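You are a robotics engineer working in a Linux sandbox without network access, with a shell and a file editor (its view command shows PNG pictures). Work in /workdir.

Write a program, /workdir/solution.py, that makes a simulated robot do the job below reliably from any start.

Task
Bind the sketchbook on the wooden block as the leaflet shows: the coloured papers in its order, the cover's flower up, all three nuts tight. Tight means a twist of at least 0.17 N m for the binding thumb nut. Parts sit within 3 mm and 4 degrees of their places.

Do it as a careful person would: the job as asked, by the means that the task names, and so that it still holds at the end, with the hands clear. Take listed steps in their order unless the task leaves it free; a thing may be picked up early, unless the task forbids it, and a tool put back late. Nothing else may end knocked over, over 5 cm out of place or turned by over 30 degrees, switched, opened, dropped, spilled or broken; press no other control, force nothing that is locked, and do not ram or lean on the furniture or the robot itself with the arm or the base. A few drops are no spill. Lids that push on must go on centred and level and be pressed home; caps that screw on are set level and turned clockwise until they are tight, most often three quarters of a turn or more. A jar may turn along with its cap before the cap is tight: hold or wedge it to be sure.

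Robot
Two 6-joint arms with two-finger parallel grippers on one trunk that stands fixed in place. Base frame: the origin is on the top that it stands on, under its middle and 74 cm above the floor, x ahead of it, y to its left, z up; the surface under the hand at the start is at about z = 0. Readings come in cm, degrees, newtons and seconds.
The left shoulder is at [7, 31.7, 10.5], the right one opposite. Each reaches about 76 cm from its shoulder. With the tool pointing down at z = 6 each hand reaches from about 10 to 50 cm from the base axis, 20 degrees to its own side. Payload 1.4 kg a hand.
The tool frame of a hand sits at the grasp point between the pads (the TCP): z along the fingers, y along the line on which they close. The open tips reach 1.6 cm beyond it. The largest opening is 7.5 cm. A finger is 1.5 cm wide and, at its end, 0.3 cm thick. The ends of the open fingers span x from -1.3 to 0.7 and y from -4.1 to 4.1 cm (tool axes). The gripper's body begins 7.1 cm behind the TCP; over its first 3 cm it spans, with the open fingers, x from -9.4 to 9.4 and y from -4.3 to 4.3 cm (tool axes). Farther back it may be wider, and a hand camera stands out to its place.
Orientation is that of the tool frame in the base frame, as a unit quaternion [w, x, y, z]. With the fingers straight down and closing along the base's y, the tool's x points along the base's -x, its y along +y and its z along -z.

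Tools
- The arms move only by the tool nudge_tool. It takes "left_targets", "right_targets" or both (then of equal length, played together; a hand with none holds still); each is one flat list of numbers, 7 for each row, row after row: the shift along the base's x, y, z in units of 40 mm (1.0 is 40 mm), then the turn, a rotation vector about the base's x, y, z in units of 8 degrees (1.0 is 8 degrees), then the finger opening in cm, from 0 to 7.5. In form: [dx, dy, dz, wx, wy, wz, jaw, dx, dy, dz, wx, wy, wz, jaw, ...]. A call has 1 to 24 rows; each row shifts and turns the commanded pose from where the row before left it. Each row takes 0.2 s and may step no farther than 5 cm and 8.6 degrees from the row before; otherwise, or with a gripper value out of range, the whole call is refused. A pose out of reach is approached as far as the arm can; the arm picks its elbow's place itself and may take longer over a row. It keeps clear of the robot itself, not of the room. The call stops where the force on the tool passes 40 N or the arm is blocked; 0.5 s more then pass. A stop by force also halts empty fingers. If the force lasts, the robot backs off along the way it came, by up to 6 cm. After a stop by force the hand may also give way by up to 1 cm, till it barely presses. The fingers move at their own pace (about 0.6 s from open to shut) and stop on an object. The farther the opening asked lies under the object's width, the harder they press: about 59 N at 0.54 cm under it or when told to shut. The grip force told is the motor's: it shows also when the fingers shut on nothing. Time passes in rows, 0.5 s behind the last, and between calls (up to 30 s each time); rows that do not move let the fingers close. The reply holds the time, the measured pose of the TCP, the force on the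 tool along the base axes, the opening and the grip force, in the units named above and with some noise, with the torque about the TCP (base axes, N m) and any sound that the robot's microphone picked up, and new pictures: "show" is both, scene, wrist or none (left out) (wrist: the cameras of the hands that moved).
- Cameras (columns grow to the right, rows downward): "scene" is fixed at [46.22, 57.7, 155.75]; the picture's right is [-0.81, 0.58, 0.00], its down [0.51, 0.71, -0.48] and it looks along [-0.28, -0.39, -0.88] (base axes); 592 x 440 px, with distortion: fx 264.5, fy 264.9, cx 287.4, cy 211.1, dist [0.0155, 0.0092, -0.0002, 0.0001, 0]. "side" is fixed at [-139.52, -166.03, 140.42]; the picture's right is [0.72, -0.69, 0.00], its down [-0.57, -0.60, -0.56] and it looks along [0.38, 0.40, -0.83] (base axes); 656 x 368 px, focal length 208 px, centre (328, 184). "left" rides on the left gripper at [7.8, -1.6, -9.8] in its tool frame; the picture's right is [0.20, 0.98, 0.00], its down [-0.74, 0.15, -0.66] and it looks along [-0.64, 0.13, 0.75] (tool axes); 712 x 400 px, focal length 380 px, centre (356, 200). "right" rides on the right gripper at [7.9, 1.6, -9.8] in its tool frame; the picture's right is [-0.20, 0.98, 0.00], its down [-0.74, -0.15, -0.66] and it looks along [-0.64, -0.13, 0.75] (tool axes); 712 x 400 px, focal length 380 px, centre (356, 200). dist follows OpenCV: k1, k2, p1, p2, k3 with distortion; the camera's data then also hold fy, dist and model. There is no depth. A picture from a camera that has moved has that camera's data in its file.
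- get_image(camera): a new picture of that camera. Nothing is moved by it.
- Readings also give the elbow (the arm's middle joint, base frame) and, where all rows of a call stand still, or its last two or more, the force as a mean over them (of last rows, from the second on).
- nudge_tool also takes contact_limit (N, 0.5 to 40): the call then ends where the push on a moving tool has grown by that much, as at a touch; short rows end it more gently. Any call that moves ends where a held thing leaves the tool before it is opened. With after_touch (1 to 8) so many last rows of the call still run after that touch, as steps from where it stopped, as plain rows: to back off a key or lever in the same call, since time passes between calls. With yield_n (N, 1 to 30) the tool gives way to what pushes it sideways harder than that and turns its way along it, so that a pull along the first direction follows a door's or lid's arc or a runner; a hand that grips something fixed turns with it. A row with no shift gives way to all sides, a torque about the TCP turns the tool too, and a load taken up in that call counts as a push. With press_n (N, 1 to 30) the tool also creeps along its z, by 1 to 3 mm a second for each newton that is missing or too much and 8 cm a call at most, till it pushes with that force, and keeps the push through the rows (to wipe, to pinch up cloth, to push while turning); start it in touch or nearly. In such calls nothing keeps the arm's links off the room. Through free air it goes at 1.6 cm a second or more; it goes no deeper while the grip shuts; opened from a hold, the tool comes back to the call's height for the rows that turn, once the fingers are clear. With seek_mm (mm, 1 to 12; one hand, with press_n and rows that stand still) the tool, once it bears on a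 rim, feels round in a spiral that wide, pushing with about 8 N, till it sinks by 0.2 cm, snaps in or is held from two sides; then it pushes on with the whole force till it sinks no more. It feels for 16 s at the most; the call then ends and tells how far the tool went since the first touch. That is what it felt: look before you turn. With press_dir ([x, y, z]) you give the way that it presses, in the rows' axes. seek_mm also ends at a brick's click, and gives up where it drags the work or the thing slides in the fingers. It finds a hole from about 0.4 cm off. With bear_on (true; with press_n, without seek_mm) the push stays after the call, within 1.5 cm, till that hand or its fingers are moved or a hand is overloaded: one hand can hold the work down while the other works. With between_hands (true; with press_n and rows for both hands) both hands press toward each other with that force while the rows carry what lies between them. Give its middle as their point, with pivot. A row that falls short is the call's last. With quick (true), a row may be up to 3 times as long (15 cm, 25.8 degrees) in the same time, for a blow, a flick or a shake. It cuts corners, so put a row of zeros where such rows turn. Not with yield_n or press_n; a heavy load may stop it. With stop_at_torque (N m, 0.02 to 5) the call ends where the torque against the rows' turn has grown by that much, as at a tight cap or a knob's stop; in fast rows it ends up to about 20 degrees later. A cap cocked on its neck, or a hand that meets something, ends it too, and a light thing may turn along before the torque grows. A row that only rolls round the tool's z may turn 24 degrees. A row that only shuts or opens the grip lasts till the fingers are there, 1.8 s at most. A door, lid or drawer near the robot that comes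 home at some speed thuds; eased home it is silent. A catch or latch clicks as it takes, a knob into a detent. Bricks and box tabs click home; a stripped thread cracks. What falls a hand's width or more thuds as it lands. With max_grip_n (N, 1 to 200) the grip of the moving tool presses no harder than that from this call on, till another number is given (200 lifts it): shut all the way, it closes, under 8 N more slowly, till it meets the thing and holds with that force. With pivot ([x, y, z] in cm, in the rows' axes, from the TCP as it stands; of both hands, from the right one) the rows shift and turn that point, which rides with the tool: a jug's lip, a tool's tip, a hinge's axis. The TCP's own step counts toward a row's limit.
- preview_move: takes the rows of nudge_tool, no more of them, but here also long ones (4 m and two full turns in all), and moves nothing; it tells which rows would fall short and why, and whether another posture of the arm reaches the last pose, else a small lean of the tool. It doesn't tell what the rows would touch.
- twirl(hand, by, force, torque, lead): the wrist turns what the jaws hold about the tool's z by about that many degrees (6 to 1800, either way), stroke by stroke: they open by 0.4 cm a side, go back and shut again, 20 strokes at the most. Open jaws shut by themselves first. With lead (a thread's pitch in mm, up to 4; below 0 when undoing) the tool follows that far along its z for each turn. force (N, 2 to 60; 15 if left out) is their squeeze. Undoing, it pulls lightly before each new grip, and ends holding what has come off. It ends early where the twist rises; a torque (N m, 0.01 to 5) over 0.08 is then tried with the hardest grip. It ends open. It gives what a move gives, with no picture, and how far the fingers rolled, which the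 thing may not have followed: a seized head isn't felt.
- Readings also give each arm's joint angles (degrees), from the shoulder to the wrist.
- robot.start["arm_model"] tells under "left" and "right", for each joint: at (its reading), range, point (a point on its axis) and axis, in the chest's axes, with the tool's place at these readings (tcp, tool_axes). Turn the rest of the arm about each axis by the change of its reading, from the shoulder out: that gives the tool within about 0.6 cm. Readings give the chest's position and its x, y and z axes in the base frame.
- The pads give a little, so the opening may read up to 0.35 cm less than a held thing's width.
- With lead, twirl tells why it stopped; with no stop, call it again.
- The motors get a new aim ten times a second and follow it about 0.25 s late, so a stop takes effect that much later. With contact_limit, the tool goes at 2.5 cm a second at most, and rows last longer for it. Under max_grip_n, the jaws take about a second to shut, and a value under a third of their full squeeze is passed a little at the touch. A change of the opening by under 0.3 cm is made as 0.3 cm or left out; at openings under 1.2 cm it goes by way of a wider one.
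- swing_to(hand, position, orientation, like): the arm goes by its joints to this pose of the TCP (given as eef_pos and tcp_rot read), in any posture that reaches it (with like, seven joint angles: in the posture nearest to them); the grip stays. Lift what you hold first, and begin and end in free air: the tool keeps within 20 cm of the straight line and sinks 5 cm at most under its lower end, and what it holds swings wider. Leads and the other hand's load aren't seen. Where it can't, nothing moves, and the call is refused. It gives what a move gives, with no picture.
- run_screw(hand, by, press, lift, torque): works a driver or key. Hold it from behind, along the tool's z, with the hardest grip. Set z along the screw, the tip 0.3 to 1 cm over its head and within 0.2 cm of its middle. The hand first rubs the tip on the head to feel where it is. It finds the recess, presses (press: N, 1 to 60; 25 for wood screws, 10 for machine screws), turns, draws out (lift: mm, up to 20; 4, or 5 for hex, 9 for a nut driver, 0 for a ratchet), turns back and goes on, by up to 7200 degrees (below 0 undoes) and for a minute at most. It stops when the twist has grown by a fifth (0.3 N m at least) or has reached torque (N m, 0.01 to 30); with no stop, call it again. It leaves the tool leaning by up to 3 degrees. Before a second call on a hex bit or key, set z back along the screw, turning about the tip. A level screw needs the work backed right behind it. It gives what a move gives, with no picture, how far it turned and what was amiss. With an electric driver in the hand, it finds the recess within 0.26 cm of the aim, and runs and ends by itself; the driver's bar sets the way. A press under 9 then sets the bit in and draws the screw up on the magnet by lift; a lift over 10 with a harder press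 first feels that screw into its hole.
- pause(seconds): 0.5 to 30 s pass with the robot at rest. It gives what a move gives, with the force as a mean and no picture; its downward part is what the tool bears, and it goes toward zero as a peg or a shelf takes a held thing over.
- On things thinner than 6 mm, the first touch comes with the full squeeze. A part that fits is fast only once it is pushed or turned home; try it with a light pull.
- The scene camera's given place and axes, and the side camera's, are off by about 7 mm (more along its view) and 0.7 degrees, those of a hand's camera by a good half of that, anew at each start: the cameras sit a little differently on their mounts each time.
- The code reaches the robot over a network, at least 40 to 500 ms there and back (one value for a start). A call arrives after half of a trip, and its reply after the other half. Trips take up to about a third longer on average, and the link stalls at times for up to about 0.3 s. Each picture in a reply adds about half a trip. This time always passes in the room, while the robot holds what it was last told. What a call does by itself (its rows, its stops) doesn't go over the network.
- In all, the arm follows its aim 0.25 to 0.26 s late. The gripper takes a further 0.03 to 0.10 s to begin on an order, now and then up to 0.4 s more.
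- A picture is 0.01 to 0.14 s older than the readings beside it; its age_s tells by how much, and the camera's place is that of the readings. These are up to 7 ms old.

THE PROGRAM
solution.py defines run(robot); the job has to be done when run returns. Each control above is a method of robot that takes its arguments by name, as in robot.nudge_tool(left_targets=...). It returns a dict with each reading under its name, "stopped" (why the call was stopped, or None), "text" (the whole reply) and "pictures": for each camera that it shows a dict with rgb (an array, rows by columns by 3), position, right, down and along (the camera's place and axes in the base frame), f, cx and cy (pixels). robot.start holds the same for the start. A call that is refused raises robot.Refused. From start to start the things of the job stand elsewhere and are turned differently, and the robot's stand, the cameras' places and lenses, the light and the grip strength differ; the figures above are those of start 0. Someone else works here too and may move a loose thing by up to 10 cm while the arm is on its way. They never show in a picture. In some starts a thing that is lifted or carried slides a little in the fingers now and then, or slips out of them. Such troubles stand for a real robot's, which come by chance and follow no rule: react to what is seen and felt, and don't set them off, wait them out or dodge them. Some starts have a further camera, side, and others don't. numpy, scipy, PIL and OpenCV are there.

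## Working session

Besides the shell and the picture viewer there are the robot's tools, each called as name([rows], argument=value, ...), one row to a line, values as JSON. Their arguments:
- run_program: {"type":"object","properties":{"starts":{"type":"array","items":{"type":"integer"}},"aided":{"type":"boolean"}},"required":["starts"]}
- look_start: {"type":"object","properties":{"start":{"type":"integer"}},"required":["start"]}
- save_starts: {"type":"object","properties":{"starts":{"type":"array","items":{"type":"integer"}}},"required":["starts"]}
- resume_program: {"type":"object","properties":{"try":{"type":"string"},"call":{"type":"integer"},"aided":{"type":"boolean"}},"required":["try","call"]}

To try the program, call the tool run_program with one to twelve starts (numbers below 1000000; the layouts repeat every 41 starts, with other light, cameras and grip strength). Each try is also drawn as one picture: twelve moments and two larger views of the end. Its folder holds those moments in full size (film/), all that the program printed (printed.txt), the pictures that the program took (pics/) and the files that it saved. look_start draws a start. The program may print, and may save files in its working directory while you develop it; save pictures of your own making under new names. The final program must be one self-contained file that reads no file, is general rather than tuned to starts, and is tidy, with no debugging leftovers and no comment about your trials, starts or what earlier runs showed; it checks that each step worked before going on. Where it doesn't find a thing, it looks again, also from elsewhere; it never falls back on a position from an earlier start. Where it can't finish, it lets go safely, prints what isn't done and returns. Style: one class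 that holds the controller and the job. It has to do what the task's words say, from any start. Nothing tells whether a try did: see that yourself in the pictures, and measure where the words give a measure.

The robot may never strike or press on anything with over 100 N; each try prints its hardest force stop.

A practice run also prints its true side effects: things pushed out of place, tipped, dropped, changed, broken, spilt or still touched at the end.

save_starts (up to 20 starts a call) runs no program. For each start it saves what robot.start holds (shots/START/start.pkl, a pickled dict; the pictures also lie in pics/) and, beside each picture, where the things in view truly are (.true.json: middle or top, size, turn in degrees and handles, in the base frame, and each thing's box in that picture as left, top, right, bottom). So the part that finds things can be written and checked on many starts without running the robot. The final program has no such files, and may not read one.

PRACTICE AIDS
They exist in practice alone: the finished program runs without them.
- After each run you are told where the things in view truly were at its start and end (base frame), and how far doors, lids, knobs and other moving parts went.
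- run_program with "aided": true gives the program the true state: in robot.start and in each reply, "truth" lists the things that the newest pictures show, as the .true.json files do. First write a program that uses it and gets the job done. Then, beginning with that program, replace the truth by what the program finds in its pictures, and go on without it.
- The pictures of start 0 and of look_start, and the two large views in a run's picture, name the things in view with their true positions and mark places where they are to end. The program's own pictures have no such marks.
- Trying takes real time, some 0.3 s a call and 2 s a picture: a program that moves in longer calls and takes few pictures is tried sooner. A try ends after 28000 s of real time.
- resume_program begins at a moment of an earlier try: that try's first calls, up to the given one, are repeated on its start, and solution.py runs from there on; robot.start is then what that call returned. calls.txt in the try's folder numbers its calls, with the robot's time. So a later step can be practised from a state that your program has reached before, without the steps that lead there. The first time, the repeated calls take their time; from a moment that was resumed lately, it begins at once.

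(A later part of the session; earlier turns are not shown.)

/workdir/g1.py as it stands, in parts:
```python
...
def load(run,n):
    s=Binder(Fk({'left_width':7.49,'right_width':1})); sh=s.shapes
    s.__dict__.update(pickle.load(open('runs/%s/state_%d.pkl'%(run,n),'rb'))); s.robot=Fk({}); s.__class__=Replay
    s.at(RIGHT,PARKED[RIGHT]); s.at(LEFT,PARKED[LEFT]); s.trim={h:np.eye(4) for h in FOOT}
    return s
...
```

run_program(starts=[197,201,170,172,176,178,182,184,185,186,188,193])

```text
start 197: the program ran to its end; ended at 1706 s after 1124 calls; force stops 0; side effects: none; picture: runs/041_start197/film.png
truly, at the start (base frame, cm): post bar middle [20.7, 64.7, 3.5], turned -16.0 degrees; back cover middle [37.8, 8.5, 6.8], turned 90.0 degrees; white paper block middle [41.8, 59.5, 6.8], turned 90.0 degrees; yellow paper block middle [45.8, 8.5, 6.8], turned 90.0 degrees; pink paper block middle [45.8, 59.5, 6.8], turned 90.0 degrees; blue paper block middle [33.8, 8.5, 6.8], turned 90.0 degrees; green paper block middle [37.8, 59.5, 6.8], turned 90.0 degrees; brown paper block middle [41.8, 8.5, 6.8], turned 90.0 degrees; front cover middle [33.8, 59.5, 6.8], turned 90.0 degrees; spine strip middle [25.5, 7.0, 2.2], turned -90.0 degrees; yellow t-shirt middle [43.7, -21.0, 2.2], its own corners (two of the hem, then the upper outer ends) [[38.7, -23.3, 0.3], [44.1, -20.4, 0.2], [46.9, -27.2, 0.1], [39.3, -9.5, 0.1]], the middle of its top edge [48.2, -17.5, 0.2], 22% lying open; bookbinding board middle [35.0, 34.0, 2.0], turned -90.0 degrees; binding block middle [41.0, 34.0, 3.4], turned -90.0 degrees
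truly, at the end (base frame, cm): post bar middle [43.7, 34.0, 8.1], turned -91.0 degrees; back cover middle [38.9, 33.9, 6.1], turned 90.0 degrees; white paper block middle [38.9, 33.9, 6.4], turned -90.0 degrees; yellow paper block middle [38.9, 33.9, 6.9], turned 90.0 degrees; pink paper block middle [38.9, 33.9, 7.4], turned -90.0 degrees; blue paper block middle [38.9, 34.0, 7.8], turned 89.0 degrees; green paper block middle [38.9, 34.0, 8.3], turned -91.0 degrees; brown paper block middle [38.9, 34.0, 8.8], turned 89.0 degrees; front cover middle [38.9, 34.0, 9.2], turned -91.0 degrees; spine strip middle [43.7, 34.1, 9.6], turned 89.0 degrees; binding thumb nut middle [43.7, 28.8, 10.4], turned -137.0 degrees; binding thumb nut middle [43.8, 39.2, 10.4], turned 65.0 degrees; binding thumb nut middle [43.7, 34.0, 10.4], turned -71.0 degrees; yellow t-shirt middle [43.7, -21.0, 2.2], its own corners (two of the hem, then the upper outer ends) [[38.7, -23.3, 0.3], [44.1, -20.4, 0.2], [46.9, -27.2, 0.1], [39.3, -9.5, 0.1]], the middle of its top edge [48.2, -17.5, 0.2], 22% lying open; bookbinding board middle [35.0, 34.0, 2.0], turned -90.0 degrees; binding block middle [41.0, 34.0, 3.4], turned -90.0 degrees

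start 201: the program ran to its end; ended at 2130 s after 1086 calls; force stops 0; side effects: none; picture: runs/041_start201/film.png
truly, at the start (base frame, cm): post bar middle [21.2, 63.1, 3.5], turned 17.0 degrees; back cover middle [37.8, 8.5, 6.8], turned 90.0 degrees; white paper block middle [41.8, 59.5, 6.8], turned 90.0 degrees; yellow paper block middle [45.8, 8.5, 6.8], turned 90.0 degrees; pink paper block middle [45.8, 59.5, 6.8], turned 90.0 degrees; blue paper block middle [33.8, 8.5, 6.8], turned 90.0 degrees; green paper block middle [37.8, 59.5, 6.8], turned 90.0 degrees; brown paper block middle [41.8, 8.5, 6.8], turned 90.0 degrees; front cover middle [33.8, 59.5, 6.8], turned 90.0 degrees; spine strip middle [25.5, 7.0, 2.2], turned -90.0 degrees; binding thumb nut middle [28.2, 36.6, 1.5], turned -49.0 degrees; yellow t-shirt middle [43.7, -21.0, 2.2], its own corners (two of the hem, then the upper outer ends) [[38.7, -23.3, 0.3], [44.1, -20.4, 0.2], [46.9, -27.2, 0.1], [39.3, -9.5, 0.1]], the middle of its top edge [48.2, -17.5, 0.2], 22% lying open; bookbinding board middle [35.0, 34.0, 2.0], turned -90.0 degrees; binding block middle [41.0, 34.0, 3.4], turned -90.0 degrees
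truly, at the end (base frame, cm): front cover middle [38.9, 33.9, 9.2], turned -91.0 degrees; spine strip middle [43.7, 34.0, 9.6], turned 89.0 degrees; binding thumb nut middle [43.7, 28.7, 10.4], turned -166.0 degrees; binding thumb nut middle [43.8, 33.9, 10.4], turned 32.0 degrees; binding thumb nut middle [43.8, 39.1, 10.4], turned 42.0 degrees; yellow t-shirt middle [43.7, -21.0, 2.2], its own corners (two of the hem, then the upper outer ends) [[38.7, -23.3, 0.3], [44.1, -20.4, 0.2], [46.9, -27.2, 0.1], [39.3, -9.5, 0.1]], the middle of its top edge [48.2, -17.5, 0.2], 22% lying open; bookbinding board middle [35.0, 34.0, 2.0], turned -90.0 degrees; binding block middle [41.0, 34.0, 3.4], turned -90.0 degrees

start 170: the program ran to its end; ended at 2083 s after 1073 calls; force stops 0; side effects: none; picture: runs/041_start170/film.png
truly, at the start (base frame, cm): post bar middle [31.1, 59.3, 3.5], turned 93.0 degrees; back cover middle [37.8, 8.5, 6.8], turned 90.0 degrees; white paper block middle [41.8, 59.5, 6.8], turned 90.0 degrees; yellow paper block middle [45.8, 8.5, 6.8], turned 90.0 degrees; pink paper block middle [45.8, 59.5, 6.8], turned 90.0 degrees; blue paper block middle [33.8, 8.5, 6.8], turned 90.0 degrees; green paper block middle [37.8, 59.5, 6.8], turned 90.0 degrees; brown paper block middle [41.8, 8.5, 6.8], turned 90.0 degrees; front cover middle [33.8, 59.5, 6.8], turned 90.0 degrees; spine strip middle [25.5, 7.0, 2.2], turned -90.0 degrees; binding thumb nut middle [19.1, 39.4, 0.8], turned 113.0 degrees; yellow t-shirt middle [43.7, -21.0, 2.2], its own corners (two of the hem, then the upper outer ends) [[38.7, -23.3, 0.3], [44.1, -20.4, 0.2], [46.9, -27.2, 0.1], [39.3, -9.5, 0.1]], the middle of its top edge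 [48.2, -17.5, 0.2], 22% lying open; bookbinding board middle [35.0, 34.0, 2.0], turned -90.0 degrees; binding block middle [41.0, 34.0, 3.4], turned -90.0 degrees
truly, at the end (base frame, cm): back cover middle [38.9, 34.0, 6.1], turned 90.0 degrees; yellow paper block middle [38.9, 34.1, 6.9], turned 90.0 degrees; blue paper block middle [39.0, 34.1, 7.8], turned 90.0 degrees; brown paper block middle [39.0, 34.1, 8.8], turned 89.0 degrees; front cover middle [39.0, 34.2, 9.2], turned -91.0 degrees; spine strip middle [43.8, 34.1, 9.6], turned 89.0 degrees; binding thumb nut middle [43.7, 28.9, 10.4], turned -65.0 degrees; binding thumb nut middle [43.8, 34.1, 10.4], turned 69.0 degrees; binding thumb nut middle [43.8, 39.3, 10.4], turned -136.0 degrees; yellow t-shirt middle [43.7, -21.0, 2.2], its own corners (two of the hem, then the upper outer ends) [[38.7, -23.3, 0.3], [44.1, -20.4, 0.2], [46.9, -27.2, 0.1], [39.3, -9.5, 0.1]], the middle of its top edge [48.2, -17.5, 0.2], 22% lying open; bookbinding board middle [35.0, 34.0, 2.0], turned -90.0 degrees; binding block middle [41.0, 34.0, 3.4], turned -90.0 degrees

start 172: the program ran to its end; ended at 1975 s after 1065 calls; force stops 0; side effects: none; picture: runs/041_start172/film.png
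truly, at the start (base frame, cm): post bar middle [26.0, 30.9, 3.5], turned 157.0 degrees; back cover middle [37.8, 8.5, 6.8], turned 90.0 degrees; white paper block middle [41.8, 59.5, 6.8], turned 90.0 degrees; yellow paper block middle [45.8, 8.5, 6.8], turned 90.0 degrees; pink paper block middle [45.8, 59.5, 6.8], turned 90.0 degrees; blue paper block middle [33.8, 8.5, 6.8], turned 90.0 degrees; green paper block middle [37.8, 59.5, 6.8], turned 90.0 degrees; brown paper block middle [41.8, 8.5, 6.8], turned 90.0 degrees; front cover middle [33.8, 59.5, 6.8], turned 90.0 degrees; spine strip middle [25.5, 7.0, 2.2], turned -90.0 degrees; binding thumb nut middle [34.2, 48.0, 1.5], turned -139.0 degrees; binding thumb nut middle [32.2, 40.3, 1.5], turned -124.0 degrees; yellow t-shirt middle [43.7, -21.0, 2.2], its own corners (two of the hem, then the upper outer ends) [[38.7, -23.3, 0.3], [44.1, -20.4, 0.2], [46.9, -27.2, 0.1], [39.3, -9.5, 0.1]], the middle of its top edge [48.2, -17.5, 0.2], 22% lying open; bookbinding board middle [35.0, 34.0, 2.0], turned -90.0 degrees; binding block middle [41.0, 34.0, 3.4], turned -90.0 degrees
truly, at the end (base frame, cm): back cover middle [38.9, 34.0, 6.1], turned 90.0 degrees; yellow paper block middle [38.9, 34.0, 6.9], turned 89.0 degrees; pink paper block middle [38.9, 34.0, 7.4], turned -91.0 degrees; blue paper block middle [38.9, 34.0, 7.9], turned 89.0 degrees; brown paper block middle [39.0, 34.0, 8.8], turned 89.0 degrees; front cover middle [39.0, 34.0, 9.2], turned -91.0 degrees; spine strip middle [43.8, 34.1, 9.6], turned 89.0 degrees; binding thumb nut middle [43.8, 34.0, 10.4], turned 0.0 degrees; binding thumb nut middle [43.7, 28.8, 10.4], turned 132.0 degrees; binding thumb nut middle [43.9, 39.2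, 10.4], turned -46.0 degrees; yellow t-shirt middle [43.7, -21.0, 2.2], its own corners (two of the hem, then the upper outer ends) [[38.7, -23.3, 0.3], [44.1, -20.4, 0.2], [46.9, -27.2, 0.1], [39.3, -9.5, 0.1]], the middle of its top edge [48.2, -17.5, 0.2], 22% lying open; bookbinding board middle [35.0, 34.0, 2.0], turned -90.0 degrees; binding block middle [41.0, 34.0, 3.4], turned -90.0 degrees
Trouble: the left arm fell short.

start 176: the program ran to its end; ended at 1926 s after 1094 calls; force stops 0; side effects: none; picture: runs/041_start176/film.png
truly, at the start (base frame, cm): post bar middle [22.1, 58.6, 3.5], turned 139.0 degrees; back cover middle [37.8, 8.5, 6.8], turned 90.0 degrees; white paper block middle [41.8, 59.5, 6.8], turned 90.0 degrees; pink paper block middle [45.8, 59.5, 6.8], turned 90.0 degrees; blue paper block middle [33.8, 8.5, 6.8], turned 90.0 degrees; green paper block middle [37.8, 59.5, 6.8], turned 90.0 degrees; brown paper block middle [41.8, 8.5, 6.8], turned 90.0 degrees; front cover middle [33.8, 59.5, 6.8], turned 90.0 degrees; spine strip middle [25.5, 7.0, 2.2], turned -90.0 degrees; binding thumb nut middle [19.3, 49.4, 1.1], turned 113.0 degrees; binding thumb nut middle [44.1, 47.1, 1.5], turned -167.0 degrees; yellow t-shirt middle [43.7, -21.0, 2.2], its own corners (two of the hem, then the upper outer ends) [[38.7, -23.3, 0.3], [44.1, -20.4, 0.2], [46.9, -27.2, 0.1], [39.3, -9.5, 0.1]], the middle of its top edge [48.2, -17.5, 0.2], 22% lying open; bookbinding board middle [35.0, 34.0, 2.0], turned -90.0 degrees; binding block middle [41.0, 34.0, 3.4], turned -90.0 degrees
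truly, at the end (base frame, cm): post bar middle [43.7, 34.0, 8.1], turned 89.0 degrees; white paper block middle [38.9, 34.0, 6.4], turned -90.0 degrees; yellow paper block middle [38.9, 34.0, 6.9], turned 90.0 degrees; pink paper block middle [38.9, 34.0, 7.3], turned -90.0 degrees; green paper block middle [38.9, 34.1, 8.3], turned -90.0 degrees; front cover middle [38.9, 34.1, 9.2], turned -90.0 degrees; spine strip middle [43.8, 34.1, 9.6], turned 89.0 degrees; binding thumb nut middle [43.8, 39.2, 10.4], turned 35.0 degrees; binding thumb nut middle [43.8, 34.0, 10.4], turned 16.0 degrees; binding thumb nut middle [43.7, 28.8, 10.4], turned -69.0 degrees; yellow t-shirt middle [43.7, -21.0, 2.2], its own corners (two of the hem, then the upper outer ends) [[38.7, -23.3, 0.3], [44.1, -20.4, 0.2], [46.9, -27.2, 0.1], [39.3, -9.5, 0.1]], the middle of its top edge [48.2, -17.5, 0.2], 22% lying open; bookbinding board middle [35.0, 34.0, 2.0], turned -90.0 degrees; binding block middle [41.0, 34.0, 3.4], turned -90.0 degrees

start 178: the program ran to its end; ended at 1931 s after 1070 calls; force stops 0; side effects: none; picture: runs/041_start178/film.png
truly, at the start (base frame, cm): post bar middle [18.6, 58.9, 3.5], turned -79.0 degrees; back cover middle [32.8, 8.5, 6.8], turned 90.0 degrees; white paper block middle [36.8, 59.5, 6.8], turned 90.0 degrees; yellow paper block middle [40.8, 8.5, 6.8], turned 90.0 degrees; pink paper block middle [40.8, 59.5, 6.8], turned 90.0 degrees; blue paper block middle [28.8, 8.5, 6.8], turned 90.0 degrees; green paper block middle [32.8, 59.5, 6.8], turned 90.0 degrees; brown paper block middle [36.8, 8.5, 6.8], turned 90.0 degrees; front cover middle [28.8, 59.5, 6.8], turned 90.0 degrees; spine strip middle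 [20.5, 7.0, 2.2], turned -90.0 degrees; binding thumb nut middle [13.7, 44.8, 0.6], turned 180.0 degrees; binding thumb nut middle [13.9, 29.4, 0.9], turned 74.0 degrees; binding block middle [36.0, 34.0, 3.4], turned -90.0 degrees; yellow t-shirt middle [38.7, -21.0, 2.2], its own corners (two of the hem, then the upper outer ends) [[33.7, -23.3, 0.3], [39.1, -20.4, 0.2], [41.9, -27.2, 0.1], [34.3, -9.5, 0.1]], the middle of its top edge [43.2, -17.5, 0.2], 22% lying open; bookbinding board middle [30.0, 34.0, 2.0], turned -90.0 degrees; bookbinding leaflet middle [57.0, 34.0, 13.3], turned -90.0 degrees
truly, at the end (base frame, cm): back cover middle [33.9, 33.9, 6.1], turned 90.0 degrees; white paper block middle [33.9, 33.9, 6.4], turned -90.0 degrees; yellow paper block middle [33.9, 34.0, 6.9], turned 89.0 degrees; pink paper block middle [33.9, 33.9, 7.4], turned -90.0 degrees; blue paper block middle [33.9, 33.9, 7.8], turned 89.0 degrees; green paper block middle [33.9, 33.9, 8.3], turned -91.0 degrees; brown paper block middle [34.0, 33.9, 8.8], turned 89.0 degrees; front cover middle [33.9, 33.9, 9.2], turned -91.0 degrees; spine strip middle [38.7, 33.9, 9.6], turned 89.0 degrees; binding thumb nut middle [38.7, 28.7, 10.4], turned -89.0 degrees; binding thumb nut middle [38.8, 39.1, 10.4], turned 171.0 degrees; binding thumb nut middle [38.8, 33.9, 10.4], turned 132.0 degrees; yellow t-shirt middle [38.7, -21.0, 2.2], its own corners (two of the hem, then the upper outer ends) [[33.7, -23.3, 0.3], [39.1, -20.4, 0.2], [41.9, -27.2, 0.1], [34.3, -9.5, 0.1]], the middle of its top edge [43.2, -17.5, 0.2], 22% lying open; bookbinding board middle [30.0, 34.0, 2.0], turned -90.0 degrees; binding block middle [36.0, 34.0, 3.4], turned -90.0 degrees; bookbinding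 leaflet middle [57.0, 34.0, 13.3], turned -90.0 degrees
Trouble: the nut 1 is not seen where it should be.
Trouble: the nut 1 is not seen where it should be.

start 182: the program ran to its end; ended at 1629 s after 1044 calls; force stops 0; side effects: none; picture: runs/041_start182/film.png
truly, at the start (base frame, cm): post bar middle [19.5, 60.2, 3.5], turned 12.0 degrees; back cover middle [32.8, 13.5, 6.8], turned 90.0 degrees; white paper block middle [36.8, 64.5, 6.8], turned 90.0 degrees; yellow paper block middle [40.8, 13.5, 6.8], turned 90.0 degrees; pink paper block middle [40.8, 64.5, 6.8], turned 90.0 degrees; blue paper block middle [28.8, 13.5, 6.8], turned 90.0 degrees; green paper block middle [32.8, 64.5, 6.8], turned 90.0 degrees; brown paper block middle [36.8, 13.5, 6.8], turned 90.0 degrees; front cover middle [28.8, 64.5, 6.8], turned 90.0 degrees; spine strip middle [20.5, 12.0, 2.2], turned -90.0 degrees; binding thumb nut middle [18.3, 44.5, 1.5], turned 16.0 degrees; binding block middle [36.0, 39.0, 3.4], turned -90.0 degrees; yellow t-shirt middle [38.7, -16.0, 2.2], its own corners (two of the hem, then the upper outer ends) [[33.7, -18.3, 0.3], [39.1, -15.4, 0.2], [41.9, -22.2, 0.1], [34.3, -4.5, 0.1]], the middle of its top edge [43.2, -12.5, 0.2], 22% lying open; bookbinding board middle [30.0, 39.0, 2.0], turned -90.0 degrees; bookbinding leaflet middle [57.0, 39.0, 13.3], turned -90.0 degrees
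truly, at the end (base frame, cm): back cover middle [33.9, 39.0, 6.1], turned 90.0 degrees; white paper block middle [33.9, 39.0, 6.4], turned -90.0 degrees; yellow paper block middle [33.9, 39.1, 6.9], turned 89.0 degrees; pink paper block middle [33.9, 39.0, 7.4], turned -90.0 degrees; blue paper block middle [33.9, 39.0, 7.8], turned 89.0 degrees; green paper block middle [33.9, 39.1, 8.3], turned -91.0 degrees; brown paper block middle [34.0, 39.0, 8.8], turned 90.0 degrees; front cover middle [34.0, 39.0, 9.2], turned -91.0 degrees; spine strip middle [38.8, 39.1, 9.6], turned 89.0 degrees; binding thumb nut middle [38.8, 39.0, 10.4], turned -76.0 degrees; binding thumb nut middle [38.8, 44.2, 10.4], turned 164.0 degrees; binding thumb nut middle [38.7, 33.8, 10.4], turned 123.0 degrees; bookbinding board middle [30.0, 39.0, 2.0], turned -90.0 degrees; binding block middle [36.0, 39.0, 3.4], turned -90.0 degrees; yellow t-shirt middle [38.7, -16.0, 2.2], its own corners (two of the hem, then the upper outer ends) [[33.7, -18.3, 0.3], [39.1, -15.4, 0.2], [41.9, -22.2, 0.1], [34.3, -4.5, 0.1]], the middle of its top edge [43.2, -12.5, 0.2], 22% lying open; bookbinding leaflet middle [57.0, 39.0, 13.3], turned -90.0 degrees
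Trouble: the brown paper did not slip into its place.

start 184: the program ran to its end; ended at 2053 s after 1217 calls; force stops 0; side effects: none; picture: runs/041_start184/film.png
truly, at the start (base frame, cm): post bar middle [25.8, 58.1, 3.5], turned -64.0 degrees; back cover middle [37.8, 8.5, 6.8], turned 90.0 degrees; white paper block middle [41.8, 59.5, 6.8], turned 90.0 degrees; yellow paper block middle [45.8, 8.5, 6.8], turned 90.0 degrees; pink paper block middle [45.8, 59.5, 6.8], turned 90.0 degrees; blue paper block middle [33.8, 8.5, 6.8], turned 90.0 degrees; green paper block middle [37.8, 59.5, 6.8], turned 90.0 degrees; brown paper block middle [41.8, 8.5, 6.8], turned 90.0 degrees; front cover middle [33.8, 59.5, 6.8], turned 90.0 degrees; spine strip middle [25.5, 7.0, 2.2], turned -90.0 degrees; binding thumb nut middle [19.0, 55.2, 0.8], turned -91.0 degrees; binding thumb nut middle [16.3, 29.0, 0.6], turned -106.0 degrees; yellow t-shirt middle [43.7, -21.0, 2.2], its own corners (two of the hem, then the upper outer ends) [[38.7, -23.3, 0.3], [44.1, -20.4, 0.2], [46.9, -27.2, 0.1], [39.3, -9.5, 0.1]], the middle of its top edge [48.2, -17.5, 0.2], 22% lying open; bookbinding board middle [35.0, 34.0, 2.0], turned -90.0 degrees; binding block middle [41.0, 34.0, 3.4], turned -90.0 degrees
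truly, at the end (base frame, cm): back cover middle [38.9, 33.9, 6.1], turned 90.0 degrees; white paper block middle [38.9, 33.9, 6.4], turned -90.0 degrees; yellow paper block middle [38.9, 33.9, 6.9], turned 90.0 degrees; pink paper block middle [38.9, 33.9, 7.3], turned -90.0 degrees; blue paper block middle [38.9, 33.9, 7.8], turned 90.0 degrees; green paper block middle [38.9, 33.9, 8.3], turned -90.0 degrees; brown paper block middle [38.9, 34.0, 8.8], turned 89.0 degrees; front cover middle [39.0, 34.0, 9.2], turned -91.0 degrees; spine strip middle [43.8, 33.9, 9.6], turned 89.0 degrees; binding thumb nut middle [43.7, 28.7, 10.4], turned -178.0 degrees; binding thumb nut middle [43.8, 33.9, 10.4], turned 168.0 degrees; binding thumb nut middle [43.8, 39.1, 10.4], turned -123.0 degrees; yellow t-shirt middle [43.7, -21.0, 2.2], its own corners (two of the hem, then the upper outer ends) [[38.7, -23.3, 0.3], [44.1, -20.4, 0.2], [46.9, -27.2, 0.1], [39.3, -9.5, 0.1]], the middle of its top edge [48.2, -17.5, 0.2], 22% lying open; bookbinding board middle [35.0, 34.0, 2.0], turned -90.0 degrees; binding block middle [41.0, 34.0, 3.4], turned -90.0 degrees
Trouble: the back cover did not slip into its place.
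Trouble: the nut 1 slipped out of the left hand.
Trouble: the nut 1 slipped out of the left hand.

start 185: the program ran to its end; ended at 1764 s after 1062 calls; force stops 0; side effects: none; picture: runs/041_start185/film.png
truly, at the start (base frame, cm): post bar middle [14.9, 53.7, 0.6], turned 101.0 degrees; back cover middle [37.8, 8.5, 6.8], turned 90.0 degrees; white paper block middle [41.8, 59.5, 6.8], turned 90.0 degrees; yellow paper block middle [45.8, 8.5, 6.8], turned 90.0 degrees; pink paper block middle [45.8, 59.5, 6.8], turned 90.0 degrees; blue paper block middle [33.8, 8.5, 6.8], turned 90.0 degrees; green paper block middle [37.8, 59.5, 6.8], turned 90.0 degrees; brown paper block middle [41.8, 8.5, 6.8], turned 90.0 degrees; front cover middle [33.8, 59.5, 6.8], turned 90.0 degrees; spine strip middle [25.5, 7.0, 2.2], turned -90.0 degrees; binding thumb nut middle [27.5, 42.6, 1.5], turned -99.0 degrees; binding thumb nut middle [28.4, 31.9, 1.5], turned 104.0 degrees; yellow t-shirt middle [43.7, -21.0, 2.2], its own corners (two of the hem, then the upper outer ends) [[38.7, -23.3, 0.3], [44.1, -20.4, 0.2], [46.9, -27.2, 0.1], [39.3, -9.5, 0.1]], the middle of its top edge [48.2, -17.5, 0.2], 22% lying open; bookbinding board middle [35.0, 34.0, 2.0], turned -90.0 degrees; binding block middle [41.0, 34.0, 3.4], turned -90.0 degrees
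truly, at the end (base frame, cm): post bar middle [43.7, 33.9, 8.1], turned 89.0 degrees; white paper block middle [38.9, 33.9, 6.4], turned -90.0 degrees; pink paper block middle [38.9, 34.0, 7.4], turned -90.0 degrees; brown paper block middle [38.9, 34.0, 8.8], turned 90.0 degrees; front cover middle [38.9, 34.1, 9.2], turned -91.0 degrees; spine strip middle [43.7, 34.0, 9.6], turned 89.0 degrees; binding thumb nut middle [43.7, 28.7, 10.4], turned 33.0 degrees; binding thumb nut middle [43.8, 39.1, 10.4], turned 54.0 degrees; binding thumb nut middle [43.7, 33.9, 10.4], turned -138.0 degrees; yellow t-shirt middle [43.7, -21.0, 2.2], its own corners (two of the hem, then the upper outer ends) [[38.7, -23.3, 0.3], [44.1, -20.4, 0.2], [46.9, -27.2, 0.1], [39.3, -9.5, 0.1]], the middle of its top edge [48.2, -17.5, 0.2], 22% lying open; bookbinding board middle [35.0, 34.0, 2.0], turned -90.0 degrees; binding block middle [41.0, 34.0, 3.4], turned -90.0 degrees

start 186: the program ran to its end; ended at 1932 s after 1078 calls; force stops 0; side effects: none; picture: runs/041_start186/film.png
truly, at the start (base frame, cm): post bar middle [30.1, 48.5, 3.5], turned 172.0 degrees; back cover middle [37.8, 8.5, 6.8], turned 90.0 degrees; white paper block middle [41.8, 59.5, 6.8], turned 90.0 degrees; yellow paper block middle [45.8, 8.5, 6.8], turned 90.0 degrees; pink paper block middle [45.8, 59.5, 6.8], turned 90.0 degrees; blue paper block middle [33.8, 8.5, 6.8], turned 90.0 degrees; green paper block middle [37.8, 59.5, 6.8], turned 90.0 degrees; brown paper block middle [41.8, 8.5, 6.8], turned 90.0 degrees; front cover middle [33.8, 59.5, 6.8], turned 90.0 degrees; spine strip middle [25.5, 7.0, 2.2], turned -90.0 degrees; binding thumb nut middle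 [15.9, 34.9, 0.6], turned 103.0 degrees; binding thumb nut middle [28.0, 30.5, 1.5], turned 97.0 degrees; yellow t-shirt middle [43.7, -21.0, 2.2], its own corners (two of the hem, then the upper outer ends) [[38.7, -23.3, 0.3], [44.1, -20.4, 0.2], [46.9, -27.2, 0.1], [39.3, -9.5, 0.1]], the middle of its top edge [48.2, -17.5, 0.2], 22% lying open; bookbinding board middle [35.0, 34.0, 2.0], turned -90.0 degrees; binding block middle [41.0, 34.0, 3.4], turned -90.0 degrees
truly, at the end (base frame, cm): post bar middle [43.7, 33.9, 8.1], turned 89.0 degrees; back cover middle [38.9, 33.9, 6.1], turned 90.0 degrees; white paper block middle [38.9, 33.9, 6.4], turned -90.0 degrees; yellow paper block middle [38.9, 33.9, 6.9], turned 90.0 degrees; pink paper block middle [38.9, 33.9, 7.4], turned -90.0 degrees; blue paper block middle [38.9, 33.9, 7.8], turned 90.0 degrees; green paper block middle [38.9, 33.9, 8.3], turned -90.0 degrees; brown paper block middle [38.9, 33.9, 8.8], turned 89.0 degrees; front cover middle [38.9, 33.9, 9.2], turned -91.0 degrees; spine strip middle [43.8, 34.0, 9.6], turned 89.0 degrees; binding thumb nut middle [43.7, 28.7, 10.4], turned 136.0 degrees; binding thumb nut middle [43.7, 33.9, 10.4], turned -49.0 degrees; binding thumb nut middle [43.8, 39.1, 10.4], turned -79.0 degrees; yellow t-shirt middle [43.7, -21.0, 2.2], its own corners (two of the hem, then the upper outer ends) [[38.7, -23.3, 0.3], [44.1, -20.4, 0.2], [46.9, -27.2, 0.1], [39.3, -9.5, 0.1]], the middle of its top edge [48.2, -17.5, 0.2], 22% lying open; bookbinding board middle [35.0, 34.0, 2.0], turned -90.0 degrees; binding block middle [41.0, 33.9, 3.4], turned -90.0 degrees

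start 188: the program ran to its end; ended at 1658 s after 1055 calls; force stops 0; side effects: none; picture: runs/041_start188/film.png
truly, at the start (base frame, cm): post bar middle [22.9, 32.8, 3.5], turned 156.0 degrees; back cover middle [32.8, 8.5, 6.8], turned 90.0 degrees; white paper block middle [36.8, 59.5, 6.8], turned 90.0 degrees; yellow paper block middle [40.8, 8.5, 6.8], turned 90.0 degrees; pink paper block middle [40.8, 59.5, 6.8], turned 90.0 degrees; blue paper block middle [28.8, 8.5, 6.8], turned 90.0 degrees; green paper block middle [32.8, 59.5, 6.8], turned 90.0 degrees; brown paper block middle [36.8, 8.5, 6.8], turned 90.0 degrees; front cover middle [28.8, 59.5, 6.8], turned 90.0 degrees; spine strip middle [20.5, 7.0, 2.2], turned -90.0 degrees; binding thumb nut middle [32.3, 47.6, 1.5], turned -142.0 degrees; binding thumb nut middle [14.3, 42.5, 1.1], turned -153.0 degrees; binding thumb nut middle [25.1, 39.6, 1.5], turned -23.0 degrees; yellow t-shirt middle [38.7, -21.0, 2.2], its own corners (two of the hem, then the upper outer ends) [[33.7, -23.3, 0.3], [39.1, -20.4, 0.2], [41.9, -27.2, 0.1], [34.3, -9.5, 0.1]], the middle of its top edge [43.2, -17.5, 0.2], 22% lying open; bookbinding board middle [30.0, 34.0, 2.0], turned -90.0 degrees; binding block middle [36.0, 34.0, 3.4], turned -90.0 degrees
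truly, at the end (base frame, cm): back cover middle [33.9, 33.9, 6.1], turned 90.0 degrees; white paper block middle [33.9, 33.9, 6.4], turned -90.0 degrees; yellow paper block middle [33.9, 33.9, 6.9], turned 90.0 degrees; pink paper block middle [33.9, 33.9, 7.4], turned -90.0 degrees; blue paper block middle [33.9, 33.9, 7.8], turned 89.0 degrees; green paper block middle [33.9, 33.9, 8.3], turned -91.0 degrees; brown paper block middle [33.9, 33.9, 8.8], turned 89.0 degrees; front cover middle [33.9, 33.9, 9.2], turned -91.0 degrees; spine strip middle [38.7, 34.0, 9.6], turned 89.0 degrees; binding thumb nut middle [38.8, 33.9, 10.4], turned -21.0 degrees; binding thumb nut middle [38.7, 28.7, 10.4], turned 135.0 degrees; binding thumb nut middle [38.8, 39.1, 10.4], turned 140.0 degrees; yellow t-shirt middle [38.7, -21.0, 2.2], its own corners (two of the hem, then the upper outer ends) [[33.7, -23.3, 0.3], [39.1, -20.4, 0.2], [41.9, -27.2, 0.1], [34.3, -9.5, 0.1]], the middle of its top edge [43.2, -17.5, 0.2], 22% lying open; bookbinding board middle [30.0, 34.0, 2.0], turned -90.0 degrees; binding block middle [36.0, 34.0, 3.4], turned -90.0 degrees; bookbinding leaflet middle [56.7, 34.1, 13.3], turned -90.0 degrees

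start 193: the program ran to its end; ended at 1598 s after 1034 calls; force stops 0; side effects: none; picture: runs/041_start193/film.png
truly, at the start (base frame, cm): post bar middle [26.8, 58.1, 3.5], turned -112.0 degrees; back cover middle [37.8, 8.5, 6.8], turned 90.0 degrees; white paper block middle [41.8, 59.5, 6.8], turned 90.0 degrees; yellow paper block middle [45.8, 8.5, 6.8], turned 90.0 degrees; pink paper block middle [45.8, 59.5, 6.8], turned 90.0 degrees; blue paper block middle [33.8, 8.5, 6.8], turned 90.0 degrees; green paper block middle [37.8, 59.5, 6.8], turned 90.0 degrees; brown paper block middle [41.8, 8.5, 6.8], turned 90.0 degrees; front cover middle [33.8, 59.5, 6.8], turned 90.0 degrees; spine strip middle [25.5, 7.0, 2.2], turned -90.0 degrees; binding thumb nut middle [27.7, 45.5, 1.5], turned -38.0 degrees; yellow t-shirt middle [43.7, -21.0, 2.2], its own corners (two of the hem, then the upper outer ends) [[38.7, -23.3, 0.3], [44.1, -20.4, 0.2], [46.9, -27.2, 0.1], [39.3, -9.5, 0.1]], the middle of its top edge [48.2, -17.5, 0.2], 22% lying open; bookbinding board middle [35.0, 34.0, 2.0], turned -90.0 degrees; binding block middle [41.0, 34.0, 3.4], turned -90.0 degrees
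truly, at the end (base frame, cm): back cover middle [38.9, 34.0, 6.1], turned 90.0 degrees; white paper block middle [38.9, 33.9, 6.4], turned -90.0 degrees; pink paper block middle [38.9, 34.0, 7.3], turned -90.0 degrees; blue paper block middle [38.9, 34.0, 7.8], turned 90.0 degrees; green paper block middle [38.9, 34.0, 8.3], turned -91.0 degrees; brown paper block middle [38.9, 34.0, 8.8], turned 89.0 degrees; front cover middle [38.9, 34.0, 9.2], turned -91.0 degrees; spine strip middle [43.8, 34.0, 9.6], turned 89.0 degrees; binding thumb nut middle [43.8, 39.1, 10.4], turned 107.0 degrees; binding thumb nut middle [43.7, 33.9, 10.4], turned -109.0 degrees; binding thumb nut middle [43.7, 28.7, 10.4], turned 112.0 degrees; yellow t-shirt middle [43.7, -21.0, 2.2], its own corners (two of the hem, then the upper outer ends) [[38.7, -23.3, 0.3], [44.1, -20.4, 0.2], [46.9, -27.2, 0.1], [39.3, -9.5, 0.1]], the middle of its top edge [48.2, -17.5, 0.2], 22% lying open; bookbinding board middle [35.0, 34.0, 2.0], turned -90.0 degrees; binding block middle [41.0, 34.0, 3.4], turned -90.0 degrees
```

```bash
cd /workdir && python3 - <<'E'
import glob,os,json,cv2,numpy as np
ims=[]
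for n in (197,201,170,172,176,178,182,184,185,186,188,193):
    fs=sorted(glob.glob('runs/041_start%d/pics/*_left.png'%n),key=lambda f:int(os.path.basename(f).split('_')[0]))
    high=[f for f in fs if 34<json.load(open(f[:-3]+'json'))['position'][2]<42][-1]
    for f in (high,fs[-1]):
        im=cv2.resize(cv2.imread(f),(356,200),interpolation=cv2.INTER_AREA); cv2.putText(im,'%d/%s'%(n,os.path.basename(f).split('_')[0]),(5,20),0,.6,(0,0,255),2); ims.append(im)
cv2.imwrite('m.png',np.vstack([np.hstack(ims[i:i+4]) for i in range(0,24,4)]))
for k in (24,14,13,38):
    for f in glob.glob('shots/%d/pics/*.true.json'%k):
        d=json.load(open(f)); d=d['things'] if isinstance(d,dict) else d
        for t in d:
            if 'leaflet' in t['name']: print(k,os.path.basename(f),t.get('centre'),t.get('yaw'))
E
grep -n "#" solution.py | cut -c1-150
```

```text
14 000_side.true.json [57.0, 34.0, 13.3] -90.0
14 000_scene.true.json [57.0, 34.0, 13.3] -90.0
14 000_right.true.json [57.0, 34.0, 13.3] -90.0
14 000_left.true.json [57.0, 34.0, 13.3] -90.0
38 000_side.true.json [57.0, 34.0, 13.3] -90.0
38 000_scene.true.json [57.0, 34.0, 13.3] -90.0
38 000_right.true.json [57.0, 34.0, 13.3] -90.0
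38 000_left.true.json [57.0, 34.0, 13.3] -90.0
24:# Rigid motions, as 4 x 4 matrices or stacks of them.
86:# The arms. Joints: yaw, shoulder, elbow, wrist pitch, wrist swing, roll.
149:# Shapes are lists of primitives: (kind, pose, size).
239:# Fitting shapes to the edges in pictures. A view holds a picture and its camera's pose.
241:INDEPENDENT_EDGES = 40  # neighbouring edge points share their errors, so a fit counts as this many at most
453:# The hands, in their tool frames.
458:                            [-6.5, -9.0, 1.1, 2.5]])  # z, x from, x to, thickness
500:# Balls (link, centre, radius) that stand for an arm, its fixed base, and the camera mast in the base frame.
510:# The binding kit. Holes and posts lie along y. A part's origin is its middle; the bar's is on top of its plate.
524:# The covers and papers in the leaflet's order, each with its tint against the mean of all eight.
529:# The racks' slots as (x, side of the board); the first and the last are the narrow ones for the covers.
609:# Where loose parts may lie.
650:# The table, the cloth beside the board, the walls to the left and behind, and the leaflet's stand.
656:# Postures and grasps.
735:# Per loose part: jaw opening, width and force of the grip, half its width and the depth of its underside, the turns
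736:# that leave it the same, how far it may lean when put down, and (cost, grasp) for fitting it and for only moving it.
779:        # Per arm: its foot in the work frame, joint offsets, joint give per N m, and its camera's mount.
803:    # Where the arms are.
851:    # What is where.
896:    # Looking.
965:        # A fallen sheet hides many of the edges that are looked for.
1016:    # Moving.
1167:    # What the hands hold.
1197:    # Getting to know the table.
1279:                    # Seen edge on, a nut is easily confused with the corners of other things.
1354:    # Picking things up from above with the left hand.
1399:            # A nut's distance is poorly seen, but it cannot lie deeper than what bears it.
1595:    # The post bar.
1622:    # The covers and papers.
1883:    # The spine strip.
1914:    # The nuts.
1991:    # The whole job.
```

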